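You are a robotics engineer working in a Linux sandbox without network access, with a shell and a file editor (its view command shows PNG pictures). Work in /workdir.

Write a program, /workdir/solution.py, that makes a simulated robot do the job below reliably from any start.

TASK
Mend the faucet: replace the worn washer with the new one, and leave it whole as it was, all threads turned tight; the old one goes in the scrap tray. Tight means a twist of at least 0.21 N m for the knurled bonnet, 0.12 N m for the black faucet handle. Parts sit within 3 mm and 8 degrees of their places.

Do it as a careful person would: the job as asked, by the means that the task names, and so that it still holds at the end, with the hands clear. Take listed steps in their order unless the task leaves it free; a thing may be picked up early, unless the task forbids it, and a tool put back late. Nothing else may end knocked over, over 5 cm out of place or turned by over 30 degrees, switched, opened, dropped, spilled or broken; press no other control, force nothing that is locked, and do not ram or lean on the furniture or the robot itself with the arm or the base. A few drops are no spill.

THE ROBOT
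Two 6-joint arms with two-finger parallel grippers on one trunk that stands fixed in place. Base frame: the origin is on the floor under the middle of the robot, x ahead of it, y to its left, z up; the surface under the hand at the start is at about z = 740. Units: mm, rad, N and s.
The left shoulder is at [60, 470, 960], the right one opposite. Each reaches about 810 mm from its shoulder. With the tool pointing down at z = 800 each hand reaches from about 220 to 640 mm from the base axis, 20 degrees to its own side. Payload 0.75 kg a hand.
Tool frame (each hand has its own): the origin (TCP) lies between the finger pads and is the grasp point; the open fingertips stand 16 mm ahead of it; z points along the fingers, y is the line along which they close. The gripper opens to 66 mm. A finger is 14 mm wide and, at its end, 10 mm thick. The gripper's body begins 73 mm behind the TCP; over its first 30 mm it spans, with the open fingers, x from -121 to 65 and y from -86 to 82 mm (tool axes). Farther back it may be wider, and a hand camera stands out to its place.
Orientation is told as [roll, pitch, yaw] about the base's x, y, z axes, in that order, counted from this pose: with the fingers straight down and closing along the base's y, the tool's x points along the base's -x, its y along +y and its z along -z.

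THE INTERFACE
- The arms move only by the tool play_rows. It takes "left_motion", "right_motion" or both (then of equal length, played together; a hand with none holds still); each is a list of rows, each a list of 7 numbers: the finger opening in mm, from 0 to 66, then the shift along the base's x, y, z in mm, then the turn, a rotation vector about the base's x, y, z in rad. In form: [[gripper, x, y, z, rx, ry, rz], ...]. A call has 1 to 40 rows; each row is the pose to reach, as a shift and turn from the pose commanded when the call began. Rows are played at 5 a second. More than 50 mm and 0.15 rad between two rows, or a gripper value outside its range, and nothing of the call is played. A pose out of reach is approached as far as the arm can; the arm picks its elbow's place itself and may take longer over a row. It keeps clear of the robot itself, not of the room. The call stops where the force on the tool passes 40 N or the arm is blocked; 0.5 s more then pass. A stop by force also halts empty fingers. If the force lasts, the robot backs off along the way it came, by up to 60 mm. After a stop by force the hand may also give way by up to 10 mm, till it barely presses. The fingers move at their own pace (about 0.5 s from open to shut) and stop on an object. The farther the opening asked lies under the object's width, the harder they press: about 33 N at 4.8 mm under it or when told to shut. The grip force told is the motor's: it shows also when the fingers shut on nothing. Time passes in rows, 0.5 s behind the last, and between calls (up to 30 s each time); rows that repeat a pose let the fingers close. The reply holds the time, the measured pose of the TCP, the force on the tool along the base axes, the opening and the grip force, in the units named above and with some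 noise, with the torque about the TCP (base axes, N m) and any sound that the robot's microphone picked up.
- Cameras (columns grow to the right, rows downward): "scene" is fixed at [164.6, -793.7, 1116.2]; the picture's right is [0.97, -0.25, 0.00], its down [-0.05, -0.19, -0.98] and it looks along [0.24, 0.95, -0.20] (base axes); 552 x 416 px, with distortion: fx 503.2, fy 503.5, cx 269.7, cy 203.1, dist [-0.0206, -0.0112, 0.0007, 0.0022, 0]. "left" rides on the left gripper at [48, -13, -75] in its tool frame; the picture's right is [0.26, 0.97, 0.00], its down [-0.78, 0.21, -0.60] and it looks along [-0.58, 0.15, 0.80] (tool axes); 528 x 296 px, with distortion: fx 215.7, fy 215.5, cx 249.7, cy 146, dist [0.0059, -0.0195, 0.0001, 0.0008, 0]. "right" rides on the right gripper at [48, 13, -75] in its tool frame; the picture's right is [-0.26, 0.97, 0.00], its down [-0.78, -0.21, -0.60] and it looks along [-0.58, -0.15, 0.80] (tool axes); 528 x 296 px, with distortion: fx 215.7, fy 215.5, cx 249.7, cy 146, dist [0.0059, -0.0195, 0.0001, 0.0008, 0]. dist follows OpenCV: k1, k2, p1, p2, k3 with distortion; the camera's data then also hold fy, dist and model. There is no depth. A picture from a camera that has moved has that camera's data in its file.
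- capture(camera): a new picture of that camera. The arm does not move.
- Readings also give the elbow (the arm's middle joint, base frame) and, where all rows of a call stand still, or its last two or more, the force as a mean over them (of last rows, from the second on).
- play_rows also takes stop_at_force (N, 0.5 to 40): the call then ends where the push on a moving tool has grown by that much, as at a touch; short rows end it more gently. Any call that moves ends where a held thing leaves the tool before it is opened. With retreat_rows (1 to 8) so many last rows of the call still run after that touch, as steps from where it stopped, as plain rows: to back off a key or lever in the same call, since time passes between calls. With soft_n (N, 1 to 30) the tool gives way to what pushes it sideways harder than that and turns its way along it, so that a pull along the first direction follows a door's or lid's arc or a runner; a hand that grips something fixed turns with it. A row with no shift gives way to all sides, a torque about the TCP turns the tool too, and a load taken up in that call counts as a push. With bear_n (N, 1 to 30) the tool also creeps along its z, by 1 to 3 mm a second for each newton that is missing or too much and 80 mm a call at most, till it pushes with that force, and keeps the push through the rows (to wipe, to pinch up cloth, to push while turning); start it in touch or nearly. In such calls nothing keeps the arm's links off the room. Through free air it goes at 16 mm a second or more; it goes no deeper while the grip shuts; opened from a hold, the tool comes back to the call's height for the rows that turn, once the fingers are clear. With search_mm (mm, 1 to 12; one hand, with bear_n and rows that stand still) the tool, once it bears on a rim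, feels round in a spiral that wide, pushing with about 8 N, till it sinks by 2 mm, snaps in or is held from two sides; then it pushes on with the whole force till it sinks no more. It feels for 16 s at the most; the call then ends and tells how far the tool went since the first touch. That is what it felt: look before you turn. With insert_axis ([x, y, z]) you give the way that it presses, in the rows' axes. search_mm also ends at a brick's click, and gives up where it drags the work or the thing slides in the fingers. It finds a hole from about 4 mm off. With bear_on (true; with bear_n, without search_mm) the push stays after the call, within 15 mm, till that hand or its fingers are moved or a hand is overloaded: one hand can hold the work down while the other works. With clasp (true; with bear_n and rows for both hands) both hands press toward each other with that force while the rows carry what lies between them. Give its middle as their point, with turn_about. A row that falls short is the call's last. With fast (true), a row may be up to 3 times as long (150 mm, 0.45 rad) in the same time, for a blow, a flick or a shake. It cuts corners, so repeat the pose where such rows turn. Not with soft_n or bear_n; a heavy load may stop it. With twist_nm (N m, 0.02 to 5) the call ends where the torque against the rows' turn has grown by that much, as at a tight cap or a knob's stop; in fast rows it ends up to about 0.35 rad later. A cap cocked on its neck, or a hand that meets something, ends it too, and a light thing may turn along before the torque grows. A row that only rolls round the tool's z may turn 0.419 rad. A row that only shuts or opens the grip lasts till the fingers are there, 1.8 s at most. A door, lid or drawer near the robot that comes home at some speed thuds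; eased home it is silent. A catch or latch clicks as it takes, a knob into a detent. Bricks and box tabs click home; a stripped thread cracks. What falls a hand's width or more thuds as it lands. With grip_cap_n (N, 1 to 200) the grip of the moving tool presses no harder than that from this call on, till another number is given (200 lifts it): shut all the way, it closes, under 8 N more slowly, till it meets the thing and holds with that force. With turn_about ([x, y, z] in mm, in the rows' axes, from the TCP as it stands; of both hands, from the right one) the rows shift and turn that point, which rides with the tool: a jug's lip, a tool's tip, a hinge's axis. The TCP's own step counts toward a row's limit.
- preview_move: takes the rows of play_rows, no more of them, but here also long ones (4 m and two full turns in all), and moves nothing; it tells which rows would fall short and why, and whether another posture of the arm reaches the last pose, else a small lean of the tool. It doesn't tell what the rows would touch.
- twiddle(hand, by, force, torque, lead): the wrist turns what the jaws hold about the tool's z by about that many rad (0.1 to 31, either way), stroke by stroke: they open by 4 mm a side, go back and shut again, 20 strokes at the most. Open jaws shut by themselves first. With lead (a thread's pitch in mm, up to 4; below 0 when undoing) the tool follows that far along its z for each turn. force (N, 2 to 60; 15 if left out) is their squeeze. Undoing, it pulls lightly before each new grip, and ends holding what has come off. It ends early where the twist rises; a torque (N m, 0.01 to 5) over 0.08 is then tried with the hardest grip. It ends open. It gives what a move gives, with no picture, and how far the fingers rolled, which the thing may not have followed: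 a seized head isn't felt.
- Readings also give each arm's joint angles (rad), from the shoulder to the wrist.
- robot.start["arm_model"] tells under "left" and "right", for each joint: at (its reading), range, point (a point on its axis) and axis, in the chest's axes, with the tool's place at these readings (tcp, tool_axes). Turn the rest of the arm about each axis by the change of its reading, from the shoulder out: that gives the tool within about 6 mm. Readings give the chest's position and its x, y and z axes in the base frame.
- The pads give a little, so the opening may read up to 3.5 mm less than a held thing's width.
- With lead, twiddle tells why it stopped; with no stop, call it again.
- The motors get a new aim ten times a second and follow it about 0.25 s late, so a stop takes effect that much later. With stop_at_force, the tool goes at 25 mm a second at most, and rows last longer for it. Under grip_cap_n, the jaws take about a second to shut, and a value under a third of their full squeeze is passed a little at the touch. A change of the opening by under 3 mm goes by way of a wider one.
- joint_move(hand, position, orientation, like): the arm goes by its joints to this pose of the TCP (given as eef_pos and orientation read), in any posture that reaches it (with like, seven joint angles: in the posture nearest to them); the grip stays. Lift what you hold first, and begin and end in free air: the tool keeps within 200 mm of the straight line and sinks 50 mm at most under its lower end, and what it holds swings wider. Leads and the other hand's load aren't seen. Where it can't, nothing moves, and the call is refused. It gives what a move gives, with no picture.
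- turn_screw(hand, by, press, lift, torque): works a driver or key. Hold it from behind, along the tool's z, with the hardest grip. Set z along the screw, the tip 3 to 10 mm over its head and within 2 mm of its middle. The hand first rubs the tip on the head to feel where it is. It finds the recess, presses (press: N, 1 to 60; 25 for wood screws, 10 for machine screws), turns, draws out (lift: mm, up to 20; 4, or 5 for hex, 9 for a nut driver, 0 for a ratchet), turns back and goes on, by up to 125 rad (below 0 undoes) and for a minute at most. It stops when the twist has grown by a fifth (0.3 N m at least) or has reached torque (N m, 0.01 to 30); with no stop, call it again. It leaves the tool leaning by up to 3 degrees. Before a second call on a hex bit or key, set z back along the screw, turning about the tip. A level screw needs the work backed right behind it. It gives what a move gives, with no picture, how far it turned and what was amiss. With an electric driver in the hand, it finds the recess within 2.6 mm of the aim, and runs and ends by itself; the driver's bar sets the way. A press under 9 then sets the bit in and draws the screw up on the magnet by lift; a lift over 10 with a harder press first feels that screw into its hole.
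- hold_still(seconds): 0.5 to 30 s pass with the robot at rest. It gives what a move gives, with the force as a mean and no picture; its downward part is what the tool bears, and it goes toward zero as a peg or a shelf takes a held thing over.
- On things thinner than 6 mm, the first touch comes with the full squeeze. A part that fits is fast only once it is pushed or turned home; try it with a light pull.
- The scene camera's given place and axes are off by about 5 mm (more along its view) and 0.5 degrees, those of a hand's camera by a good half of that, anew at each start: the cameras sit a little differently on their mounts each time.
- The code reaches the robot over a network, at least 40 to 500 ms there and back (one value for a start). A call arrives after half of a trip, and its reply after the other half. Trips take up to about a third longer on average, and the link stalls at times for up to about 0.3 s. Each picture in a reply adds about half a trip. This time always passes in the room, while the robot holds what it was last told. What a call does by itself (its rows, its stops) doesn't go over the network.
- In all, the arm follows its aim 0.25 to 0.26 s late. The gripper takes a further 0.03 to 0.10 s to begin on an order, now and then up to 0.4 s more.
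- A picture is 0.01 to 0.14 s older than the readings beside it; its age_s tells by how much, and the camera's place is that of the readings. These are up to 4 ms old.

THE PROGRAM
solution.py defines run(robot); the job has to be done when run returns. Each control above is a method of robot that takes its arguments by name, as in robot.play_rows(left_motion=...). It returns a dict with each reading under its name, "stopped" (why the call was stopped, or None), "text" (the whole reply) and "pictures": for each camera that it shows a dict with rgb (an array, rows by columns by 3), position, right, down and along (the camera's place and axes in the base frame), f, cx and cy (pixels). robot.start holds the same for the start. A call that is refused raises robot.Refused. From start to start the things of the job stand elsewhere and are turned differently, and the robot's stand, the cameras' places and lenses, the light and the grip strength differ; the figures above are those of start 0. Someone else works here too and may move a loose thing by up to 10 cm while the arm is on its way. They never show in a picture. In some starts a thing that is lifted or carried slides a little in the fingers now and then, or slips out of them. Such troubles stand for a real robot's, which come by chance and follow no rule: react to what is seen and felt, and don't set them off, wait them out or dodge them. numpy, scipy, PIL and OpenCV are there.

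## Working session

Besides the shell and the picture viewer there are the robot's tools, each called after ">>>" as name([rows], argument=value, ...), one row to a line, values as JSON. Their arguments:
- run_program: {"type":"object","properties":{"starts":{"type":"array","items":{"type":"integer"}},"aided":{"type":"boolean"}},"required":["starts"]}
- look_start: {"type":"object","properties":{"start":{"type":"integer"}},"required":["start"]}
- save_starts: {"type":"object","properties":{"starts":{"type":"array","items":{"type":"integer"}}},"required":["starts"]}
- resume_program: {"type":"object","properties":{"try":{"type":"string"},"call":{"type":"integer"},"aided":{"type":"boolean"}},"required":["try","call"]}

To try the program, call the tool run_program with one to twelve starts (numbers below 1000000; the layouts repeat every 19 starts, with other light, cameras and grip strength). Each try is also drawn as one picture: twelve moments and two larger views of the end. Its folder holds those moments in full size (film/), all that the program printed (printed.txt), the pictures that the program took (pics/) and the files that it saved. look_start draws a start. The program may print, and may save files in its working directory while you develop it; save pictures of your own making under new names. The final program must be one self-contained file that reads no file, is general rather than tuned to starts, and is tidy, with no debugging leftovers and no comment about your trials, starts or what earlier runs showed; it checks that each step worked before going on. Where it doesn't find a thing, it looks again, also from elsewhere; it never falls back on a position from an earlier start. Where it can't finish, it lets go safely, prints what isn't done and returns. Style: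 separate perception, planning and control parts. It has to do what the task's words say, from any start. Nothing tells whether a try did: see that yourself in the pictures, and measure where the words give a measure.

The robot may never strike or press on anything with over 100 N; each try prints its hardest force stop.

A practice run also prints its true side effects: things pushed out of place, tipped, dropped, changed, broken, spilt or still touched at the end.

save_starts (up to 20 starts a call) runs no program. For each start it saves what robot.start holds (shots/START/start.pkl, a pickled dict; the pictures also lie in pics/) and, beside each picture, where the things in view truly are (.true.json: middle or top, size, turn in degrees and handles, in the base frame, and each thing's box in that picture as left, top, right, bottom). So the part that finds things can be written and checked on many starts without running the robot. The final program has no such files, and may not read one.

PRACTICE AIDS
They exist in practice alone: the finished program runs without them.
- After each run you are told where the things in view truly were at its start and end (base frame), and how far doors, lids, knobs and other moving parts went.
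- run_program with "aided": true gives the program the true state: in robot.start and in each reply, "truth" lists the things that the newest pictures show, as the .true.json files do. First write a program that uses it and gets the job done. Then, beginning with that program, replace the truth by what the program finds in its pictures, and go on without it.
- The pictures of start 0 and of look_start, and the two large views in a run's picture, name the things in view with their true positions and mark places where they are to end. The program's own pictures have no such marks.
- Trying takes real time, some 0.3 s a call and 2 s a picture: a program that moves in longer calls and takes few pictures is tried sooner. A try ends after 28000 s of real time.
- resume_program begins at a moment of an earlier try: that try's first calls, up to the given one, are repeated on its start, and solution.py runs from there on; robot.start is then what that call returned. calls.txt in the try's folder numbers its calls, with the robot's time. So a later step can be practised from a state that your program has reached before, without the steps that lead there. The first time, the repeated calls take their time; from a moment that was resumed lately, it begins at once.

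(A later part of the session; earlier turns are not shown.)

View /workdir/v/m0.png

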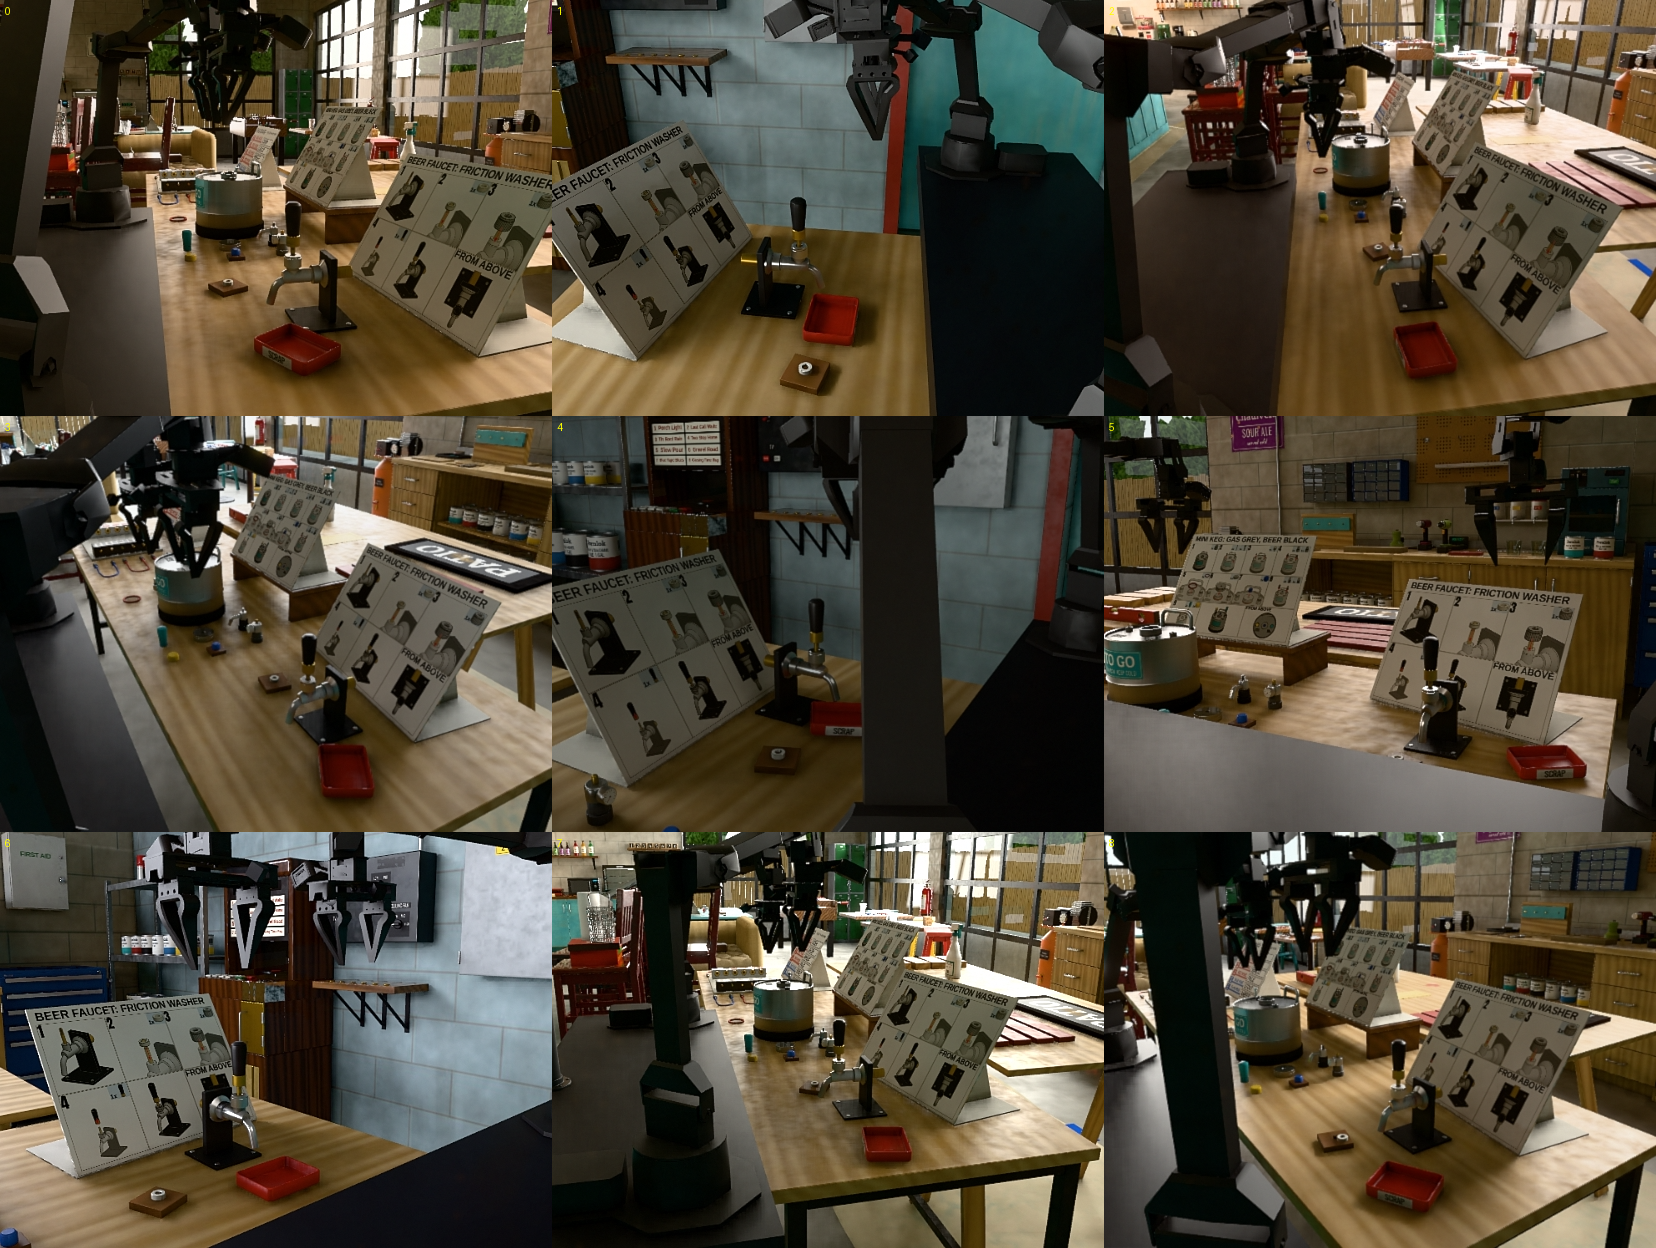

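View /workdir/v/m1.png

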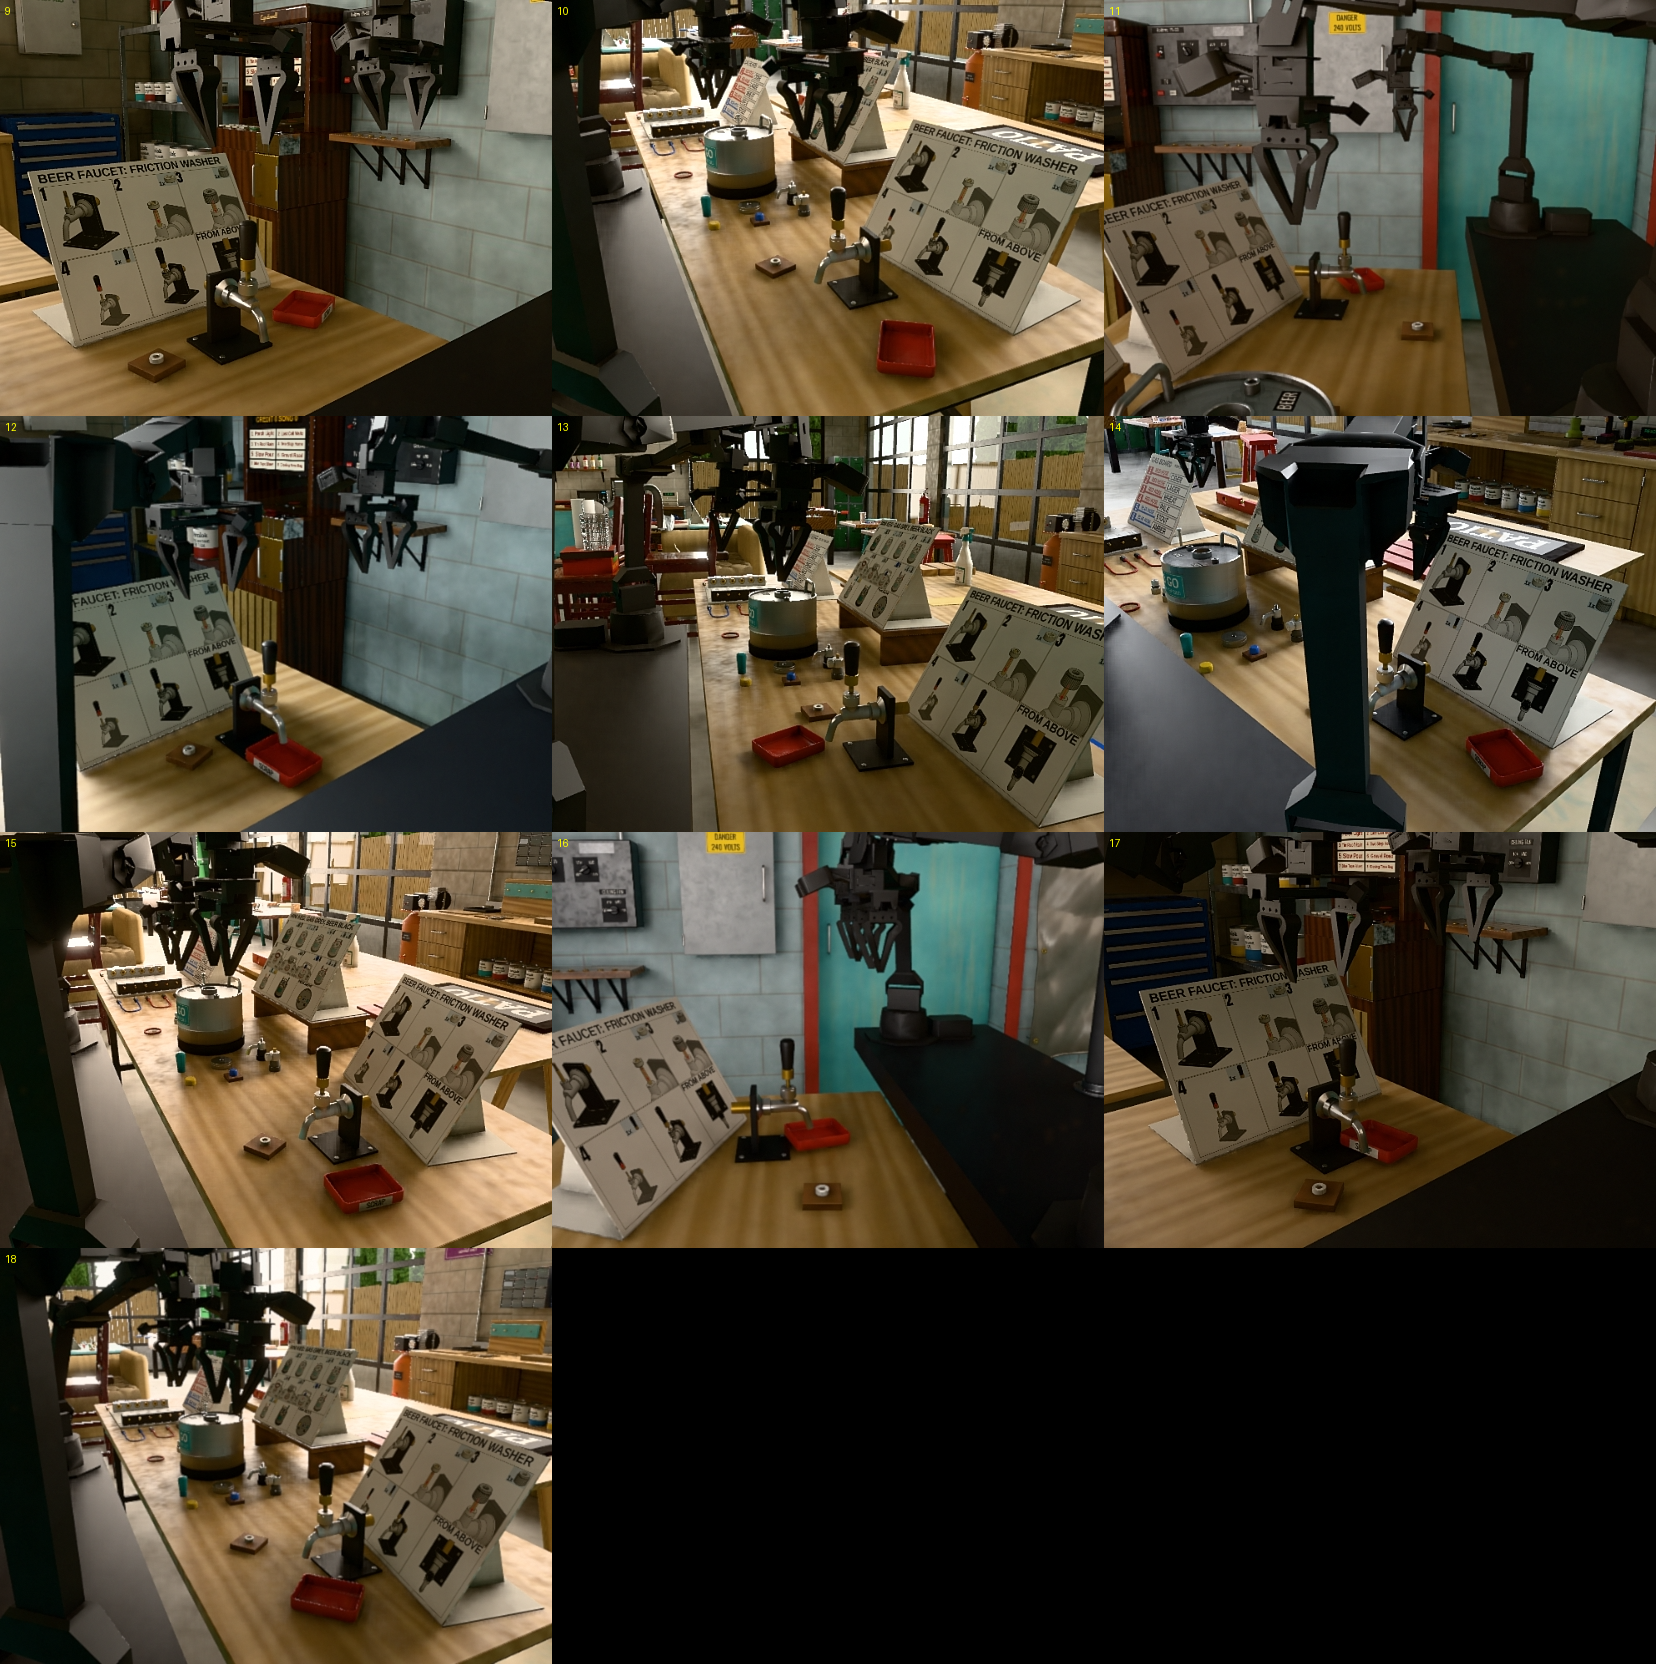

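```bash
cd /workdir; cat > common.py <<'EOF'
import numpy as np, json, pickle, cv2
from scipy.spatial.transform import Rotation as Rot
def proj(cam,P):
    P=np.atleast_2d(np.asarray(P,float))
    R=np.array([cam['right'],cam['down'],cam['along']],float)
    q=(P-np.array(cam['position']))@R.T
    x=q[:,0]/q[:,2]; y=q[:,1]/q[:,2]
    k1,k2,p1,p2,k3=cam['dist']; r2=x*x+y*y
    s=1+k1*r2+k2*r2*r2
    xd=x*s+2*p1*x*y+p2*(r2+2*x*x); yd=y*s+p1*(r2+2*y*y)+2*p2*x*y
    return np.stack([cam['f']*xd+cam['cx'],cam['fy']*yd+cam['cy']],1)
EOF
python3 -c "
from common import *
for i in range(19):
    s=pickle.load(open(f'shots/{i}/start.pkl','rb'))
    out=[]
    for c in ['scene','left','right']:
        cam=s['pictures'][c]
        for t in json.load(open(f'shots/{i}/pics/000_{c}.true.json'))['things']:
            if t['name'] in('new washer','knurled bonnet') and 'box' in t:
                b=t['box']; u=proj(cam,t['centre'])[0]
                out.append((c[0],t['name'][:3],np.round(np.array([(b[0]+b[2])/2,(b[1]+b[3])/2])-u,1).tolist()))
    d={t['name']:t for c in ['scene','left','right'] for t in json.load(open(f'shots/{i}/pics/000_{c}.true.json'))['things']}
    f=np.array(d['knurled bonnet']['centre'][:2]); w=np.array(d['new washer']['centre'][:2]); tr=np.array(d.get('scrap tray',{'centre':[0,0]})['centre'][:2])
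    L=np.array([60,470]);R=np.array([60,-470]); n=lambda v:int(np.linalg.norm(v))
    print(i,'F',n(f-L),n(f-R),'W',n(w-L),n(w-R),'T',n(tr-L),n(tr-R),s['left_eef_pos'],s['right_eef_pos'],out)
"
python3 -c "
from PIL import Image, ImageDraw
W=Image.new('RGB',(528*3,296*4))
for j,i in enumerate([1,3,5,8,12,14]):
  for k,c in enumerate(['left','right']):
        im=Image.open(f'shots/{i}/pics/000_{c}.png'); ImageDraw.Draw(im).text((5,5),str(i)+c,fill='yellow')
        W.paste(im,(528*(j%3),296*((j//3)*2+k)))
W.save('v/m.png')
"
```

```text
0 F 588 572 W 392 692 T 667 471 [273.2, 94.4, 1103.1] [274.5, -88.6, 1102.4] [('s', 'new', [3.8, 1.9]), ('s', 'knu', [3.4, 1.8]), ('l', 'new', [3.6, -9.9]), ('r', 'new', [-1.4, 20.0]), ('r', 'knu', [0.6, 11.1])]
1 F 548 612 W 388 752 T 468 624 [274.4, 223.3, 1154.3] [284.2, -51.7, 1102.6] [('s', 'new', [1.7, 6.7]), ('s', 'knu', [2.1, 6.6]), ('l', 'new', [-2.8, 15.2]), ('l', 'knu', [-2.3, 8.4]), ('r', 'new', [-3.3, -10.6]), ('r', 'knu', [-2.7, -7.4])]
2 F 629 532 W 475 684 T 784 435 [280.9, 66.2, 1102.5] [260.7, -124.9, 1103.1] [('s', 'new', [5.3, 3.1]), ('s', 'knu', [5.9, 3.9]), ('l', 'new', [-7.2, -12.6]), ('l', 'knu', [-13.0, -18.1]), ('r', 'new', [15.6, -0.1]), ('r', 'knu', [10.9, -3.6])]
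3 F 768 538 W 648 678 T 473 473 [283.0, 57.7, 1102.3] [273.7, -224.5, 1147.9] [('s', 'new', [4.7, 2.7]), ('s', 'knu', [5.2, 3.4]), ('l', 'new', [-8.3, -7.9]), ('r', 'knu', [2.5, 1.8])]
4 F 698 530 W 545 637 T 656 498 [285.0, 45.6, 1102.2] [313.2, -163.7, 1103.0] [('s', 'new', [5.8, -0.3]), ('s', 'knu', [4.7, 0.9]), ('l', 'new', [5.2, 9.0]), ('r', 'new', [-8.7, -3.9]), ('r', 'knu', [-6.1, -1.9])]
5 F 672 495 W 610 475 T 858 408 [396.4, 469.6, 1098.5] [324.3, -263.8, 1103.6] [('s', 'new', [5.6, 0.2]), ('s', 'knu', [4.8, 1.8]), ('r', 'new', [18.5, -2.2]), ('r', 'knu', [14.9, -1.1])]
6 F 728 568 W 557 674 T 663 496 [273.0, 94.2, 1102.6] [307.1, -174.4, 1103.0] [('s', 'new', [1.3, 3.4]), ('s', 'knu', [-0.1, 4.2]), ('l', 'new', [1.2, 2.6]), ('r', 'new', [7.7, -3.1]), ('r', 'knu', [4.4, -2.6])]
7 F 629 532 W 504 636 T 816 439 [275.6, 87.0, 1102.3] [284.5, -210.7, 1143.8] [('s', 'new', [3.4, -5.5]), ('s', 'knu', [3.2, -5.1]), ('l', 'new', [10.4, 2.3]), ('r', 'new', [3.2, -16.9]), ('r', 'knu', [3.6, -10.6])]
8 F 728 568 W 628 541 T 798 422 [286.0, 41.5, 1102.0] [277.6, -219.9, 1154.1] [('s', 'new', [-1.2, 2.0]), ('s', 'knu', [-1.8, 2.7]), ('l', 'new', [18.8, -3.0]), ('r', 'new', [3.7, 2.3]), ('r', 'knu', [2.0, 1.6])]
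9 F 658 565 W 597 697 T 837 508 [278.5, 76.5, 1102.3] [297.6, -191.2, 1104.1] [('s', 'new', [0.3, -3.0]), ('s', 'knu', [1.1, -2.0]), ('l', 'new', [-8.1, 3.2])]
10 F 658 565 W 497 644 T 834 470 [273.7, 92.2, 1102.8] [338.0, -246.1, 1103.4] [('s', 'new', [-4.9, 3.8]), ('s', 'knu', [-5.8, 3.7]), ('l', 'new', [-15.1, -5.7]), ('r', 'new', [-2.5, 10.7]), ('r', 'knu', [-8.9, 1.4])]
11 F 698 530 W 537 514 T 833 429 [396.6, 470.2, 1097.8] [335.0, -249.9, 1103.3] [('s', 'new', [3.2, 0.3]), ('s', 'knu', [2.9, 0.9]), ('r', 'new', [4.6, 2.8])]
12 F 588 572 W 548 713 T 553 550 [312.4, 165.2, 1103.3] [267.7, -108.4, 1103.3] [('s', 'new', [-4.4, 3.0]), ('s', 'knu', [-3.3, 3.8]), ('l', 'new', [-4.0, -1.8]), ('l', 'knu', [-8.3, -2.9]), ('r', 'knu', [-20.6, 10.9])]
13 F 658 565 W 508 711 T 557 545 [259.0, 128.9, 1103.3] [308.2, -172.1, 1103.8] [('s', 'new', [2.3, 0.0]), ('s', 'knu', [2.8, 0.5]), ('l', 'new', [1.0, 13.4]), ('r', 'new', [7.0, 10.6])]
14 F 715 460 W 599 525 T 927 437 [396.6, 470.2, 1097.4] [315.7, -273.7, 1104.3] [('s', 'knu', [-4.5, 8.3]), ('l', 'new', [-27.9, -0.0]), ('r', 'new', [-0.6, 1.0]), ('r', 'knu', [-1.2, -0.6])]
15 F 728 568 W 630 542 T 473 473 [285.5, 44.1, 1102.0] [278.4, -218.6, 1148.6] [('s', 'new', [-0.8, -0.2]), ('s', 'knu', [-1.0, 0.2]), ('l', 'new', [6.3, 9.7]), ('r', 'new', [-2.4, -5.7])]
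16 F 588 572 W 420 706 T 582 518 [268.1, 108.8, 1103.4] [271.4, -98.3, 1102.5] [('s', 'new', [0.3, -6.0]), ('s', 'knu', [0.1, -4.6]), ('l', 'new', [-0.9, -2.9]), ('r', 'new', [-10.9, -7.0]), ('r', 'knu', [-9.9, -5.1])]
17 F 629 532 W 526 582 T 693 485 [278.5, 77.0, 1102.2] [257.4, -131.3, 1125.6] [('s', 'new', [-6.3, 1.6]), ('s', 'knu', [-5.4, 1.4]), ('l', 'new', [-1.4, -10.1]), ('r', 'new', [-11.1, 8.6]), ('r', 'knu', [-9.5, 4.9])]
18 F 728 568 W 552 624 T 776 480 [282.8, 58.8, 1102.6] [292.0, -199.6, 1103.5] [('s', 'new', [1.8, -1.2]), ('s', 'knu', [1.9, -1.0]), ('l', 'new', [5.0, -2.1]), ('r', 'new', [-16.7, 20.5]), ('r', 'knu', [-11.1, 12.0])]
```

View /workdir/v/m.png

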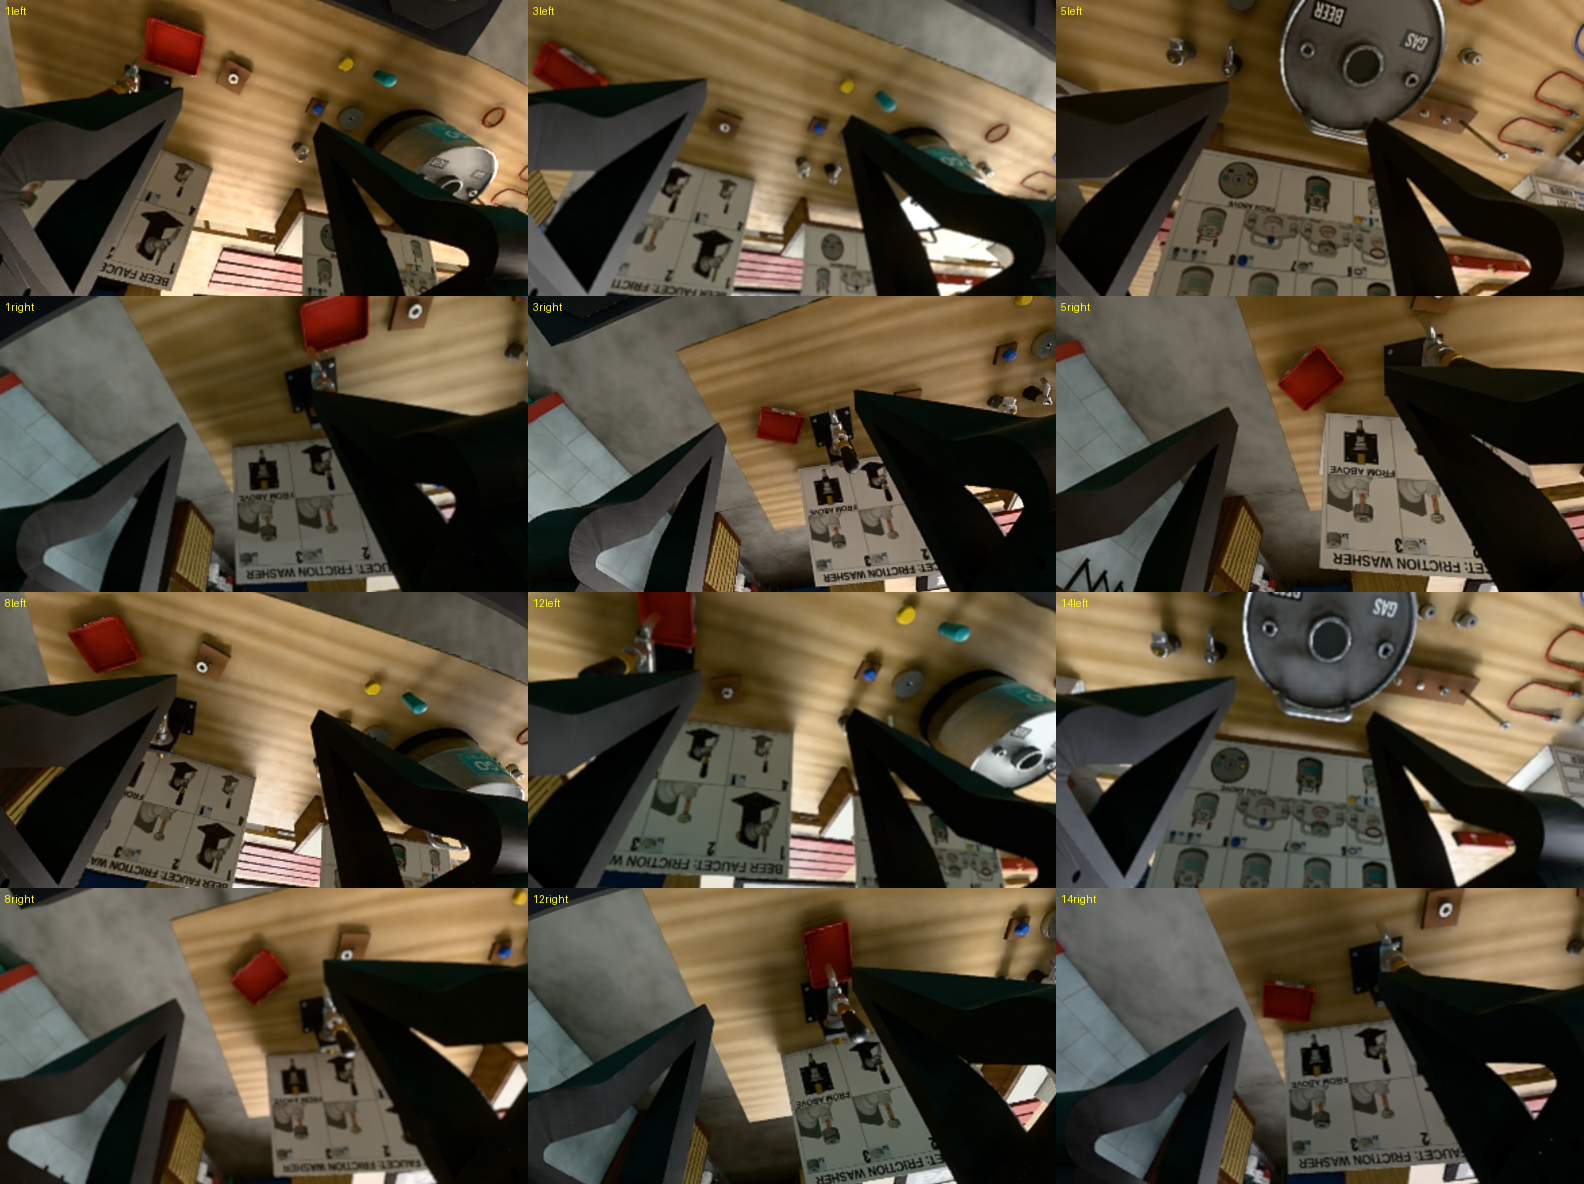

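```bash
cd /workdir; cat > devbase.py <<'EOF'
import numpy as np, pickle, time, os
from scipy.spatial.transform import Rotation as Rot
R0=np.diag([-1.,1.,-1.])
def tool_R(o): return Rot.from_euler('xyz',o).as_matrix()@R0
class Log:
    def __init__(s,robot):
        s.r=robot; s.log=[]; s.last=robot.start; s.start=robot.start; s.add('start',{},robot.start)
    def add(s,name,kw,rep):
        d={k:v for k,v in rep.items() if k!='pictures'}
        d['pictures']={c:dict(p) for c,p in rep.get('pictures',{}).items()}
        s.log.append((name,kw,d))
    def __getattr__(s,name):
        def f(**kw):
            t=time.time()
            rep=getattr(s.r,name)(**kw); s.add(name,kw,rep)
            if 'left_eef_pos' in rep: s.last=rep
            print('--',len(s.log)-1,name,{k:v for k,v in kw.items() if 'motion' not in k},'t=',rep.get('time_s'),'stopped=',rep.get('stopped'),'pics',list(rep.get('pictures',{})),'real %.1f'%(time.time()-t))
            return rep
        return f
    def save(s): pickle.dump(s.log,open('log.pkl','wb'))
def pose(r,h): return np.array(r.last[h+'_eef_pos']),tool_R(r.last[h+'_orientation'])
def goto(r,h,p,o,g=66,step=30,astep=0.14,hold=2,**kw):
    p0,Rm=pose(r,h); R=tool_R(o) if np.ndim(o)==1 else o
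    d=np.array(p)-p0; w=Rot.from_matrix(R@Rm.T).as_rotvec()
    n=int(max(1,np.ceil(np.linalg.norm(d)/step),np.ceil(np.linalg.norm(w)/astep)))
    rows=[[g]+list(map(float,d*k/n))+list(map(float,w*k/n)) for k in range(1,n+1)]
    rows+= [rows[-1]]*hold
    rep=r.play_rows(**{h+'_motion':rows},**kw)
    print('   want',np.round(p,1),'got',rep[h+'_eef_pos'],rep[h+'_orientation'],'F',rep[h+'_wrist_force'],rep[h+'_torque'],'w',rep[h+'_gripper_width'],rep[h+'_finger_force'],'q',rep[h+'_joint angles'])
    return rep
EOF
cat devbase.py > solution.py; cat >> solution.py <<'EOF'
def run(robot):
    r=Log(robot)
    try:
        print(os.getcwd(), type(robot), type(robot.start['pictures']))
        print(robot.start.get('truth'))
        rep=goto(r,'left',[250,330,1050],[0,0,0])
        print(rep['text']); print(rep.keys())
        rep=r.capture(camera='right'); print(rep['text'], rep.keys())
        rep=r.preview_move(right_motion=[[66,226,0,-100,0,0,0],[66,326,100,-100,0,0,0]]); print(rep)
        rep=goto(r,'right',[330,-120,1020],[0,0,0]); print(rep['text'])
        rep=goto(r,'right',[330,-120,1020],[0,0,0])
        rep=r.hold_still(seconds=1); print(rep['text'])
        rep=goto(r,'right',[330,-120,1020],[0,0,0.8])
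        rep=goto(r,'right',[330,-120,1020],[0,0,1.6])
        rep=goto(r,'right',[330,-120,1020],[0,0,-0.8])
        rep=goto(r,'right',[390,-60,990],[0,0,0])
        rep=goto(r,'right',[390,-60,990],[0,0,0],g=30)
        rep=goto(r,'right',[390,-60,990],[0,0,0],g=0)
        print(rep.get('truth'))
    finally: r.save()
EOF
```

```text
(no output)
```

>>> run_program(starts=[2], aided=true)

```text
start 2: the program ran to its end; ended at 22 s after 12 calls; force stops 0; side effects: none; picture: runs/002_start2/film.png
truly, at the start (base frame, mm): new washer middle [392.0, 129.0, 756.0], turned -70.0 degrees; knurled bonnet middle [400.0, -60.0, 854.0], turned -90.0 degrees; black faucet handle middle [400.0, -60.0, 917.0], turned -90.0 degrees; scrap top [421.0, -227.0, 744.0], turned -86.0 degrees; washer block middle [392.0, 129.0, 749.0], turned -70.0 degrees; scrap tray middle [421.0, -227.0, 751.0], turned -86.0 degrees; blue relief valve middle [370.0, 330.0, 754.0], turned 90.0 degrees; yellow pressure knob middle [260.0, 345.0, 747.0], turned 90.0 degrees; valve rest middle [370.0, 330.0, 745.0], turned -90.0 degrees
truly, at the end (base frame, mm): new washer middle [392.0, 129.0, 756.0], turned -70.0 degrees; knurled bonnet middle [400.0, -60.0, 854.0], turned -90.0 degrees; black faucet handle middle [400.0, -60.0, 917.0], turned -90.0 degrees; scrap top [421.0, -227.0, 744.0], turned -86.0 degrees; leaflet middle [634.0, -43.0, 873.0], turned -77.0 degrees; scrap tray middle [421.0, -227.0, 751.0], turned -86.0 degrees; teal tap handle middle [260.0, 430.0, 767.0], turned 90.0 degrees; yellow pressure knob middle [260.0, 345.0, 747.0], turned 90.0 degrees; washer block middle [392.0, 129.0, 749.0], turned -70.0 degrees; blue relief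 valve middle [370.0, 330.0, 754.0], turned 90.0 degrees; valve rest middle [370.0, 330.0, 745.0], turned -90.0 degrees; keg lid middle [370.0, 420.0, 749.0], turned 90.0 degrees; grey gas regulator middle [485.0, 335.0, 772.0], turned -90.0 degrees; black beer tap middle [474.0, 420.0, 772.0], turned -90.0 degrees; mini keg middle [400.0, 600.0, 843.0], turned -90.0 degrees
] real 0.9
   want [390 -60 990] got [389.0, -59.5, 987.8] [0.0, 0.009, 0.0] F [-11.0, -12.0, -5.8] [0.26, -0.02, -0.01] w 29.9 0.1 q [0.892, 0.646, 0.0, 0.845, 0.007, 1.656, 0.894]
-- 12 play_rows {} t= 22.0 stopped= None pics [] real 1.1
   want [390 -60 990] got [390.0, -59.5, 991.3] [0.0, 0.002, 0.0] F [-9.4, -11.0, -5.0] [0.16, 0.03, 0.0] w 0.0 25.7 q [0.892, 0.646, 0.0, 0.834, 0.003, 1.663, 0.892]
[{'name': 'new washer', 'centre': [392.0, 129.0, 756.0], 'size': [20.0, 19.0, 8.0], 'yaw': -70.0, 'tilt': 0, 'foot_top_z': [752.0, 760.0]}, {'name': 'knurled bonnet', 'centre': [400.0, -60.0, 854.0], 'size': [30.0, 30.0, 20.0], 'yaw': -90.0, 'tilt': 0, 'foot_top_z': [844.0, 864.0]}, {'name': 'black faucet handle', 'centre': [400.0, -60.0, 917.0], 'size': [28.0, 28.0, 74.0], 'yaw': -90.0, 'tilt': 0, 'foot_top_z': [880.0, 954.0]}, {'name': 'scrap', 'top': [421.0, -227.0, 744.0], 'size': [104.0, 79.0], 'yaw': -86.0}, {'name': 'leaflet', 'centre': [634.0, -43.0, 873.0], 'size': [420.0, 193.0, 265.0], 'yaw': -77.0, 'tilt': 0, 'foot_top_z': [740.0, 1005.0]}, {'name': 'scrap tray', 'centre': [421.0, -227.0, 751.0], 'size': [110.0, 85.0, 22.0], 'yaw': -86.0, 'tilt': 0, 'foot_top_z': [740.0, 762.0]}, {'name': 'teal tap handle', 'centre': [260.0, 430.0, 767.0], 'size': [26.0, 26.0, 55.0], 'yaw': 90.0, 'tilt': 0, 'foot_top_z': [740.0, 795.0]}, {'name': 'yellow pressure knob', 'centre': [260.0, 345.0, 747.0], 'size':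 [28.0, 27.0, 15.0], 'yaw': 90.0, 'tilt': 0, 'foot_top_z': [740.0, 755.0]}, {'name': 'washer block', 'centre': [392.0, 129.0, 749.0], 'size': [60.0, 60.0, 18.0], 'yaw': -70.0, 'tilt': 0, 'foot_top_z': [740.0, 758.0]}, {'name': 'blue relief valve', 'centre': [370.0, 330.0, 754.0], 'size': [21.0, 21.0, 21.0], 'yaw': 90.0, 'tilt': 0, 'foot_top_z': [744.0, 765.0]}, {'name': 'valve rest', 'centre': [370.0, 330.0, 745.0], 'size': [40.0, 40.0, 10.0], 'yaw': -90.0, 'tilt': 0, 'foot_top_z': [740.0, 750.0]}, {'name': 'keg lid', 'centre': [370.0, 420.0, 749.0], 'size': [58.0, 58.0, 18.0], 'yaw': 90.0, 'tilt': 0, 'foot_top_z': [740.0, 758.0]}, {'name': 'grey gas regulator', 'centre': [485.0, 335.0, 772.0], 'size': [32.0, 41.0, 64.0], 'yaw': -90.0, 'tilt': 0, 'foot_top_z': [740.0, 803.0]}, {'name': 'black beer tap', 'centre': [474.0, 420.0, 772.0], 'size': [32.0, 64.0, 64.0], 'yaw': -90.0, 'tilt': 0, 'foot_top_z': [740.0, 804.0]}, {'name': 'mini keg', 'centre': [400.0, 600.0, 843.0], 'size': [204.0, 204.0, 207.0], 'yaw': -90.0, 'tilt': 0, 'foot_top_z': [740.0, 947.0]}]
```

```bash
cd /workdir; ls -R runs/002_start2; cut -c1-400 runs/002_start2/printed.txt; cat runs/002_start2/calls.txt | cut -c1-200
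```

```text
runs/002_start2:
calls.txt
film
film.png
log.pkl
pics
printed.txt
solution.py

runs/002_start2/film:
00_0s.png
01_0s.png
02_5s.png
03_5s.png
04_5s.png
05_10s.png
06_10s.png
07_17s.png
08_17s.png
09_17s.png
10_22s.png
11_22s.png

runs/002_start2/pics:
000_left.json
000_left.png
000_right.json
000_right.png
000_scene.json
000_scene.png
002_right.json
002_right.png
/workdir/runs/002_start2 <class '__main__.Robot'> <class 'dict'>
[{'name': 'new washer', 'centre': [392.0, 129.0, 756.0], 'size': [20.0, 19.0, 8.0], 'yaw': -70.0, 'tilt': 0, 'foot_top_z': [752.0, 760.0]}, {'name': 'knurled bonnet', 'centre': [400.0, -60.0, 854.0], 'size': [30.0, 30.0, 20.0], 'yaw': -90.0, 'tilt': 0, 'foot_top_z': [844.0, 864.0]}, {'name': 'black faucet handle', 'centre': [400.0, -60.0, 917.0], 'size': [28.0, 28.0, 74.0], 'yaw': -90.0, 'tilt': 0
-- 1 play_rows {} t= 3.0 stopped= None pics [] real 2.5
   want [ 250  330 1050] got [248.4, 330.9, 1054.9] [-0.007, 0.002, 0.0] F [6.5, -5.2, 5.1] [0.29, 0.24, 0.03] w 66.0 0.0 q [0.63, -0.414, 0.0, 1.998, 0.007, 1.555, 0.63]
time_s: 3.0
left_eef_pos: [248.4, 330.9, 1054.9]
left_orientation: [-0.007, 0.002, 0.0]
left_wrist_force: [6.5, -5.2, 5.1]
left_mean force: [6.25, -5.17, 5.03]
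left_torque: [0.29, 0.24, 0.03]
left_gripper_width: 66.0
left_finger_force: 0.0
left_joint angles: [0.63, -0.414, 0.0, 1.998, 0.007, 1.555, 0.63]
left_elbow: [9.6, 509.5, 1259.0]
right_eef_pos: [260.7, -124.9, 1103.2]
right_orientation: [-0.012, 0.005, 0.005]
right_wrist_force: [-2.4, -1.8, -2.4]
right_mean force: [-1.56, -3.0, -2.35]
right_torque: [0.04, 0.03, 0.02]
right_gripper_width: 66.2
right_finger_force: 0.2
right_joint angles: [1.044, 0.162, 0.0, 1.218, 0.0, 1.775, 1.038]
right_elbow: [114.4, -378.4, 1246.5]
left joints allow a turn about the tool's z of: [3.665, -2.443]
chest position: [-0.1, 0.2, 960.2]
chest axes: [[1.0, 0.0, 0.0], [0.0, 1.0, 0.0], [0.0, 0.0, 1.0]]
dict_keys(['stopped', 'text', 'time_s', 'left_eef_pos', 'left_orientation', 'left_wrist_force', 'left_mean force', 'left_torque', 'left_gripper_width', 'left_finger_force', 'left_joint angles', 'left_elbow', 'right_eef_pos', 'right_orientation', 'right_wrist_force', 'right_mean force', 'right_torque', 'right_gripper_width', 'right_finger_force', 'right_joint angles', 'right_elbow', "left joints al
-- 2 capture {'camera': 'right'} t= None stopped= None pics ['right'] real 1.8
taken dict_keys(['stopped', 'text', 'taken', 'truth', 'pictures'])
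-- 3 preview_move {} t= None stopped= None pics [] real 0.4
{'stopped': None, 'text': 'right hand would fall short: row 2 (row 2: the arm is stretched; short by 135.0 mm and 0.0 rad; no clear posture reaches the last pose from here)', 'right hand would fall short': 'row 2 (row 2: the arm is stretched; short by 135.0 mm and 0.0 rad; no clear posture reaches the last pose from here)', 'truth': [{'name': 'new washer', 'centre': [392.0, 129.0, 756.0], 'size': 
-- 4 play_rows {} t= 5.2 stopped= None pics [] real 1.7
   want [ 330 -120 1020] got [329.2, -119.1, 1024.8] [0.006, -0.005, 0.002] F [1.4, 1.5, 5.2] [-0.27, 0.15, -0.02] w 66.2 0.0 q [0.916, 0.283, 0.0, 1.311, 0.0, 1.541, 0.915]
time_s: 5.2
left_eef_pos: [248.3, 331.0, 1054.7]
left_orientation: [-0.007, 0.002, 0.002]
left_wrist_force: [5.4, -4.7, 4.2]
left_mean force: [5.91, -5.16, 4.6]
left_torque: [0.23, 0.19, 0.02]
left_gripper_width: 66.0
left_finger_force: 0.0
left_joint angles: [0.63, -0.415, 0.0, 2.0, 0.009, 1.555, 0.63]
left_elbow: [4.0, 511.1, 1258.0]
right_eef_pos: [329.2, -119.1, 1024.8]
right_orientation: [0.006, -0.005, 0.002]
right_wrist_force: [1.4, 1.5, 5.2]
right_mean force: [0.92, 1.6, 4.95]
right_torque: [-0.27, 0.15, -0.02]
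right_gripper_width: 66.2
right_finger_force: 0.0
right_joint angles: [0.916, 0.283, 0.0, 1.311, 0.0, 1.541, 0.915]
right_elbow: [147.9, -358.1, 1233.1]
right joints allow a turn about the tool's z of: [2.094, -3.84]
chest position: [-0.1, 0.2, 960.2]
chest axes: [[1.0, 0.0, 0.0], [0.0, 1.0, 0.0], [0.0, 0.0, 1.0]]
-- 5 play_rows {} t= 6.5 stopped= None pics [] real 1.9
   want [ 330 -120 1020] got [329.9, -120.0, 1019.9] [0.005, -0.002, 0.003] F [1.2, 1.9, 5.5] [-0.29, 0.1, -0.02] w 66.2 0.0 q [0.913, 0.283, 0.0, 1.326, 0.002, 1.527, 0.909]
-- 6 hold_still {'seconds': 1} t= 8.1 stopped= None pics [] real 1.2
time_s: 8.1
left_eef_pos: [248.2, 331.1, 1054.4]
left_orientation: [-0.007, 0.002, 0.002]
left_wrist_force: [4.7, -3.9, 3.2]
left_mean force: [5.22, -4.46, 3.49]
left_torque: [0.24, 0.17, 0.0]
left_gripper_width: 66.0
left_finger_force: 0.1
left_joint angles: [0.628, -0.415, 0.0, 2.0, 0.009, 1.553, 0.63]
left_elbow: [4.0, 511.1, 1258.0]
right_eef_pos: [329.9, -120.1, 1019.5]
right_orientation: [0.005, -0.002, 0.003]
right_wrist_force: [0.4, 0.7, 4.4]
right_mean force: [0.67, 1.35, 4.47]
right_torque: [-0.29, 0.08, -0.04]
right_gripper_width: 66.2
right_finger_force: 0.1
right_joint angles: [0.913, 0.284, 0.0, 1.326, 0.002, 1.527, 0.909]
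right_elbow: [147.9, -358.1, 1233.1]
chest position: [-0.1, 0.2, 960.2]
chest axes: [[1.0, 0.0, 0.0], [0.0, 1.0, 0.0], [0.0, 0.0, 1.0]]
-- 7 play_rows {} t= 10.4 stopped= None pics [] real 1.7
   want [ 330 -120 1020] got [329.5, -122.4, 1016.6] [0.002, 0.014, 0.787] F [-6.0, -6.4, -2.6] [0.25, -0.07, -0.01] w 66.2 0.2 q [0.909, 0.29, 0.0, 1.326, 0.003, 1.539, 0.12]
-- 8 play_rows {} t= 12.6 stopped= None pics [] real 2.3
   want [ 330 -120 1020] got [328.6, -121.4, 1017.7] [0.016, 0.003, 1.608] F [-5.7, -7.9, -2.7] [-0.25, 0.06, 0.02] w 66.2 0.0 q [0.909, 0.29, 0.0, 1.325, 0.01, 1.541, -0.7]
-- 9 play_rows {} t= 17.3 stopped= None pics [] real 2.7
   want [ 330 -120 1020] got [331.1, -119.8, 1022.0] [-0.031, -0.021, -0.798] F [-5.6, -7.3, -3.8] [0.05, -0.13, 0.03] w 66.2 0.2 q [0.918, 0.316, 0.0, 1.272, -0.014, 1.588, 1.716]
-- 10 play_rows {} t= 19.5 stopped= None pics [] real 2.6
   want [390 -60 990] got [388.3, -58.7, 987.3] [0.002, 0.011, 0.0] F [-12.3, -15.2, -6.4] [0.15, -0.28, -0.04] w 66.2 0.0 q [0.894, 0.646, 0.0, 0.846, 0.01, 1.655, 0.894]
-- 11 play_rows {} t= 20.8 stopped= None pics [] real 0.9
   want [390 -60 990] got [389.0, -59.5, 987.8] [0.0, 0.009, 0.0] F [-11.0, -12.0, -5.8] [0.26, -0.02, -0.01] w 29.9 0.1 q [0.892, 0.646, 0.0, 0.845, 0.007, 1.656, 0.894]
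-- 12 play_rows {} t= 22.0 stopped= None pics [] real 1.1
   want [390 -60 990] got [390.0, -59.5, 991.3] [0.0, 0.002, 0.0] F [-9.4, -11.0, -5.0] [0.16, 0.03, 0.0] w 0.0 25.7 q [0.892, 0.646, 0.0, 0.834, 0.003, 1.663, 0.892]
[{'name': 'new washer', 'centre': [392.0, 129.0, 756.0], 'size': [20.0, 19.0, 8.0], 'yaw': -70.0, 'tilt': 0, 'foot_top_z': [752.0, 760.0]}, {'name': 'knurled bonnet', 'centre': [400.0, -60.0, 854.0], 'size': [30.0, 30.0, 20.0], 'yaw': -90.0, 'tilt': 0, 'foot_top_z': [844.0, 864.0]}, {'name': 'black faucet handle', 'centre': [400.0, -60.0, 917.0], 'size': [28.0, 28.0, 74.0], 'yaw': -90.0, 'tilt': 0
1 3.0 s play_rows
2 3.1 s capture
3 3.4 s preview_move
4 5.2 s play_rows
5 6.5 s play_rows
6 8.1 s hold_still
7 10.4 s play_rows
8 12.6 s play_rows
9 17.3 s play_rows
10 19.5 s play_rows
11 20.8 s play_rows
12 22.0 s play_rows
```

View /workdir/runs/002_start2/film.png

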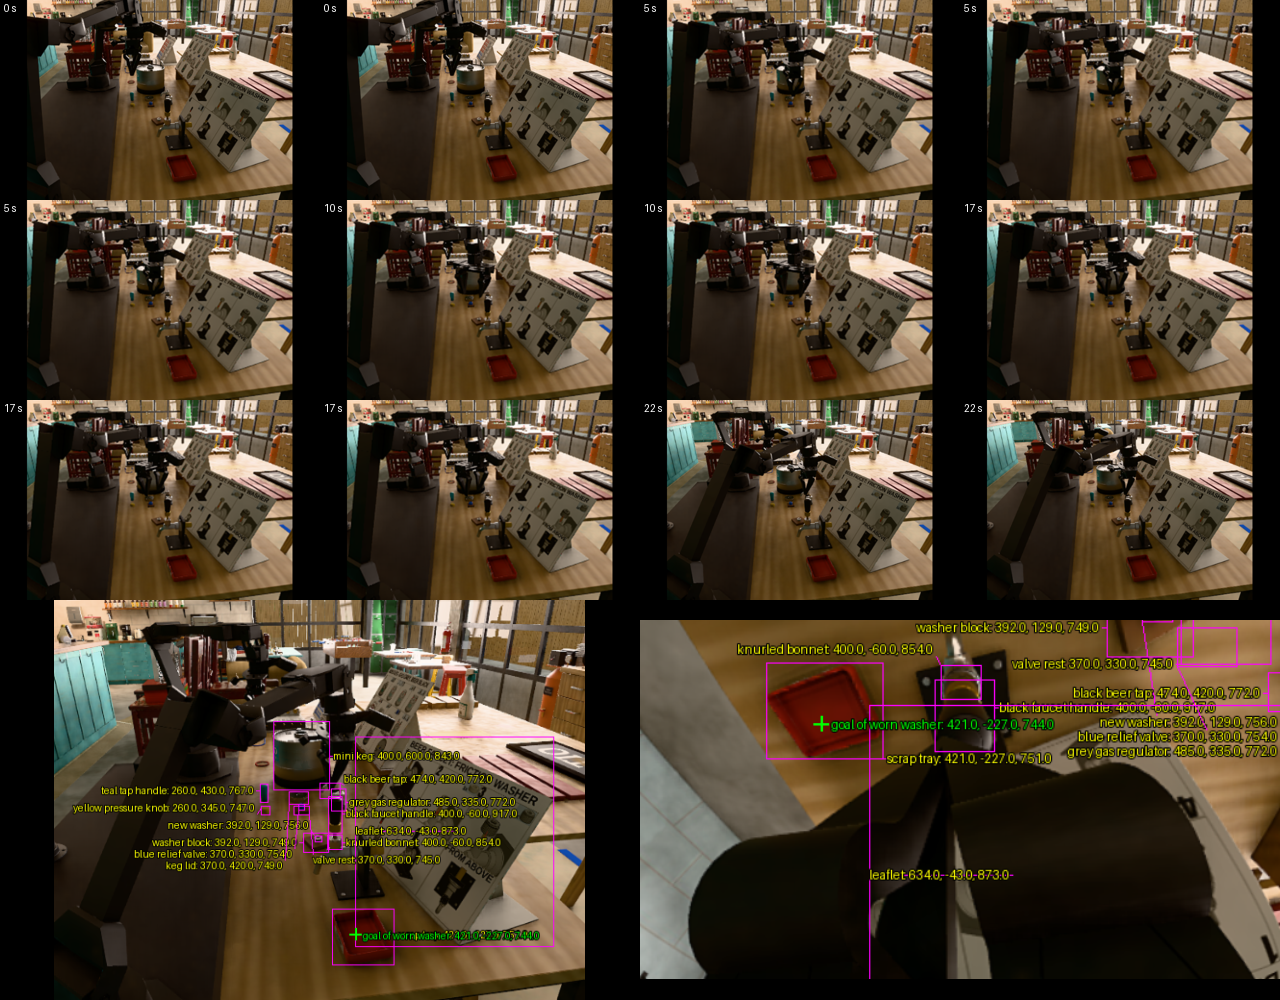

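```bash
cd /workdir; cat devbase.py > solution.py; cat >> solution.py <<'EOF'
def run(robot):
    r=Log(robot)
    T={t['name']:t for t in robot.start['truth']}
    F=np.array(T['knurled bonnet']['centre'][:2]+[0])
    def view(d,o,g=66):
        goto(r,'right',F+d,o,g=g); r.capture(camera='right')
    try:
        goto(r,'left',[250,330,1050],[0,0,0])
        view([-70,-40,1050],[0,0,0])
        view([-70,0,1000],[0,0,0])
        for y in (0,0.5,1.0,1.5,2.0,2.5,1.5,0.5,-0.5,-1.0,-1.5): view([-10,-10,990],[0,0,y])
        view([-60,0,990],[0,0,0])
        view([-60,0,950],[0,0,0])
        view([-30,0,940],[0,0,0])
        view([-60,0,900],[0,0,0])
        view([-40,0,870],[0,0,0])
        view([-60,0,900],[0,-0.5,0])
        view([-60,0,860],[0,-0.7,0])
        view([-80,-80,900],[0,-0.5,0.8])
        view([-45,-45,900],[0,-0.7,0.8])
        view([0,-70,900],[0,-0.7,1.57])
        view([0,-40,860],[0,-0.7,1.57])
        view([0,-40,890],[0,-0.9,1.57])
        view([0,-40,930],[0,-0.9,1.57])
        view([0,-100,860],[0,-0.7,1.57])
        view([0,-100,900],[0,0,1.57])
        view([0,-50,900],[0,0,1.57])
        view([-50,-50,900],[0,0,0.8])
        for k in range(3):
            for d in ([4,0,0],[0,4,0],[-4,0,0],[0,-4,0]): view(np.array([-50,-50,900])+d,[0,0,0.8]) if k==0 else None
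        for g in (50,30,20,10,0): view([-50,-50,900],[0,0,0.8],g)
        view([-100,-100,820],[0,0,0.8])
        view([-120,0,820],[0,0,0])
        view([-120,0,950],[0,0,0])
    finally: r.save()
EOF
```

```text
(no output)
```

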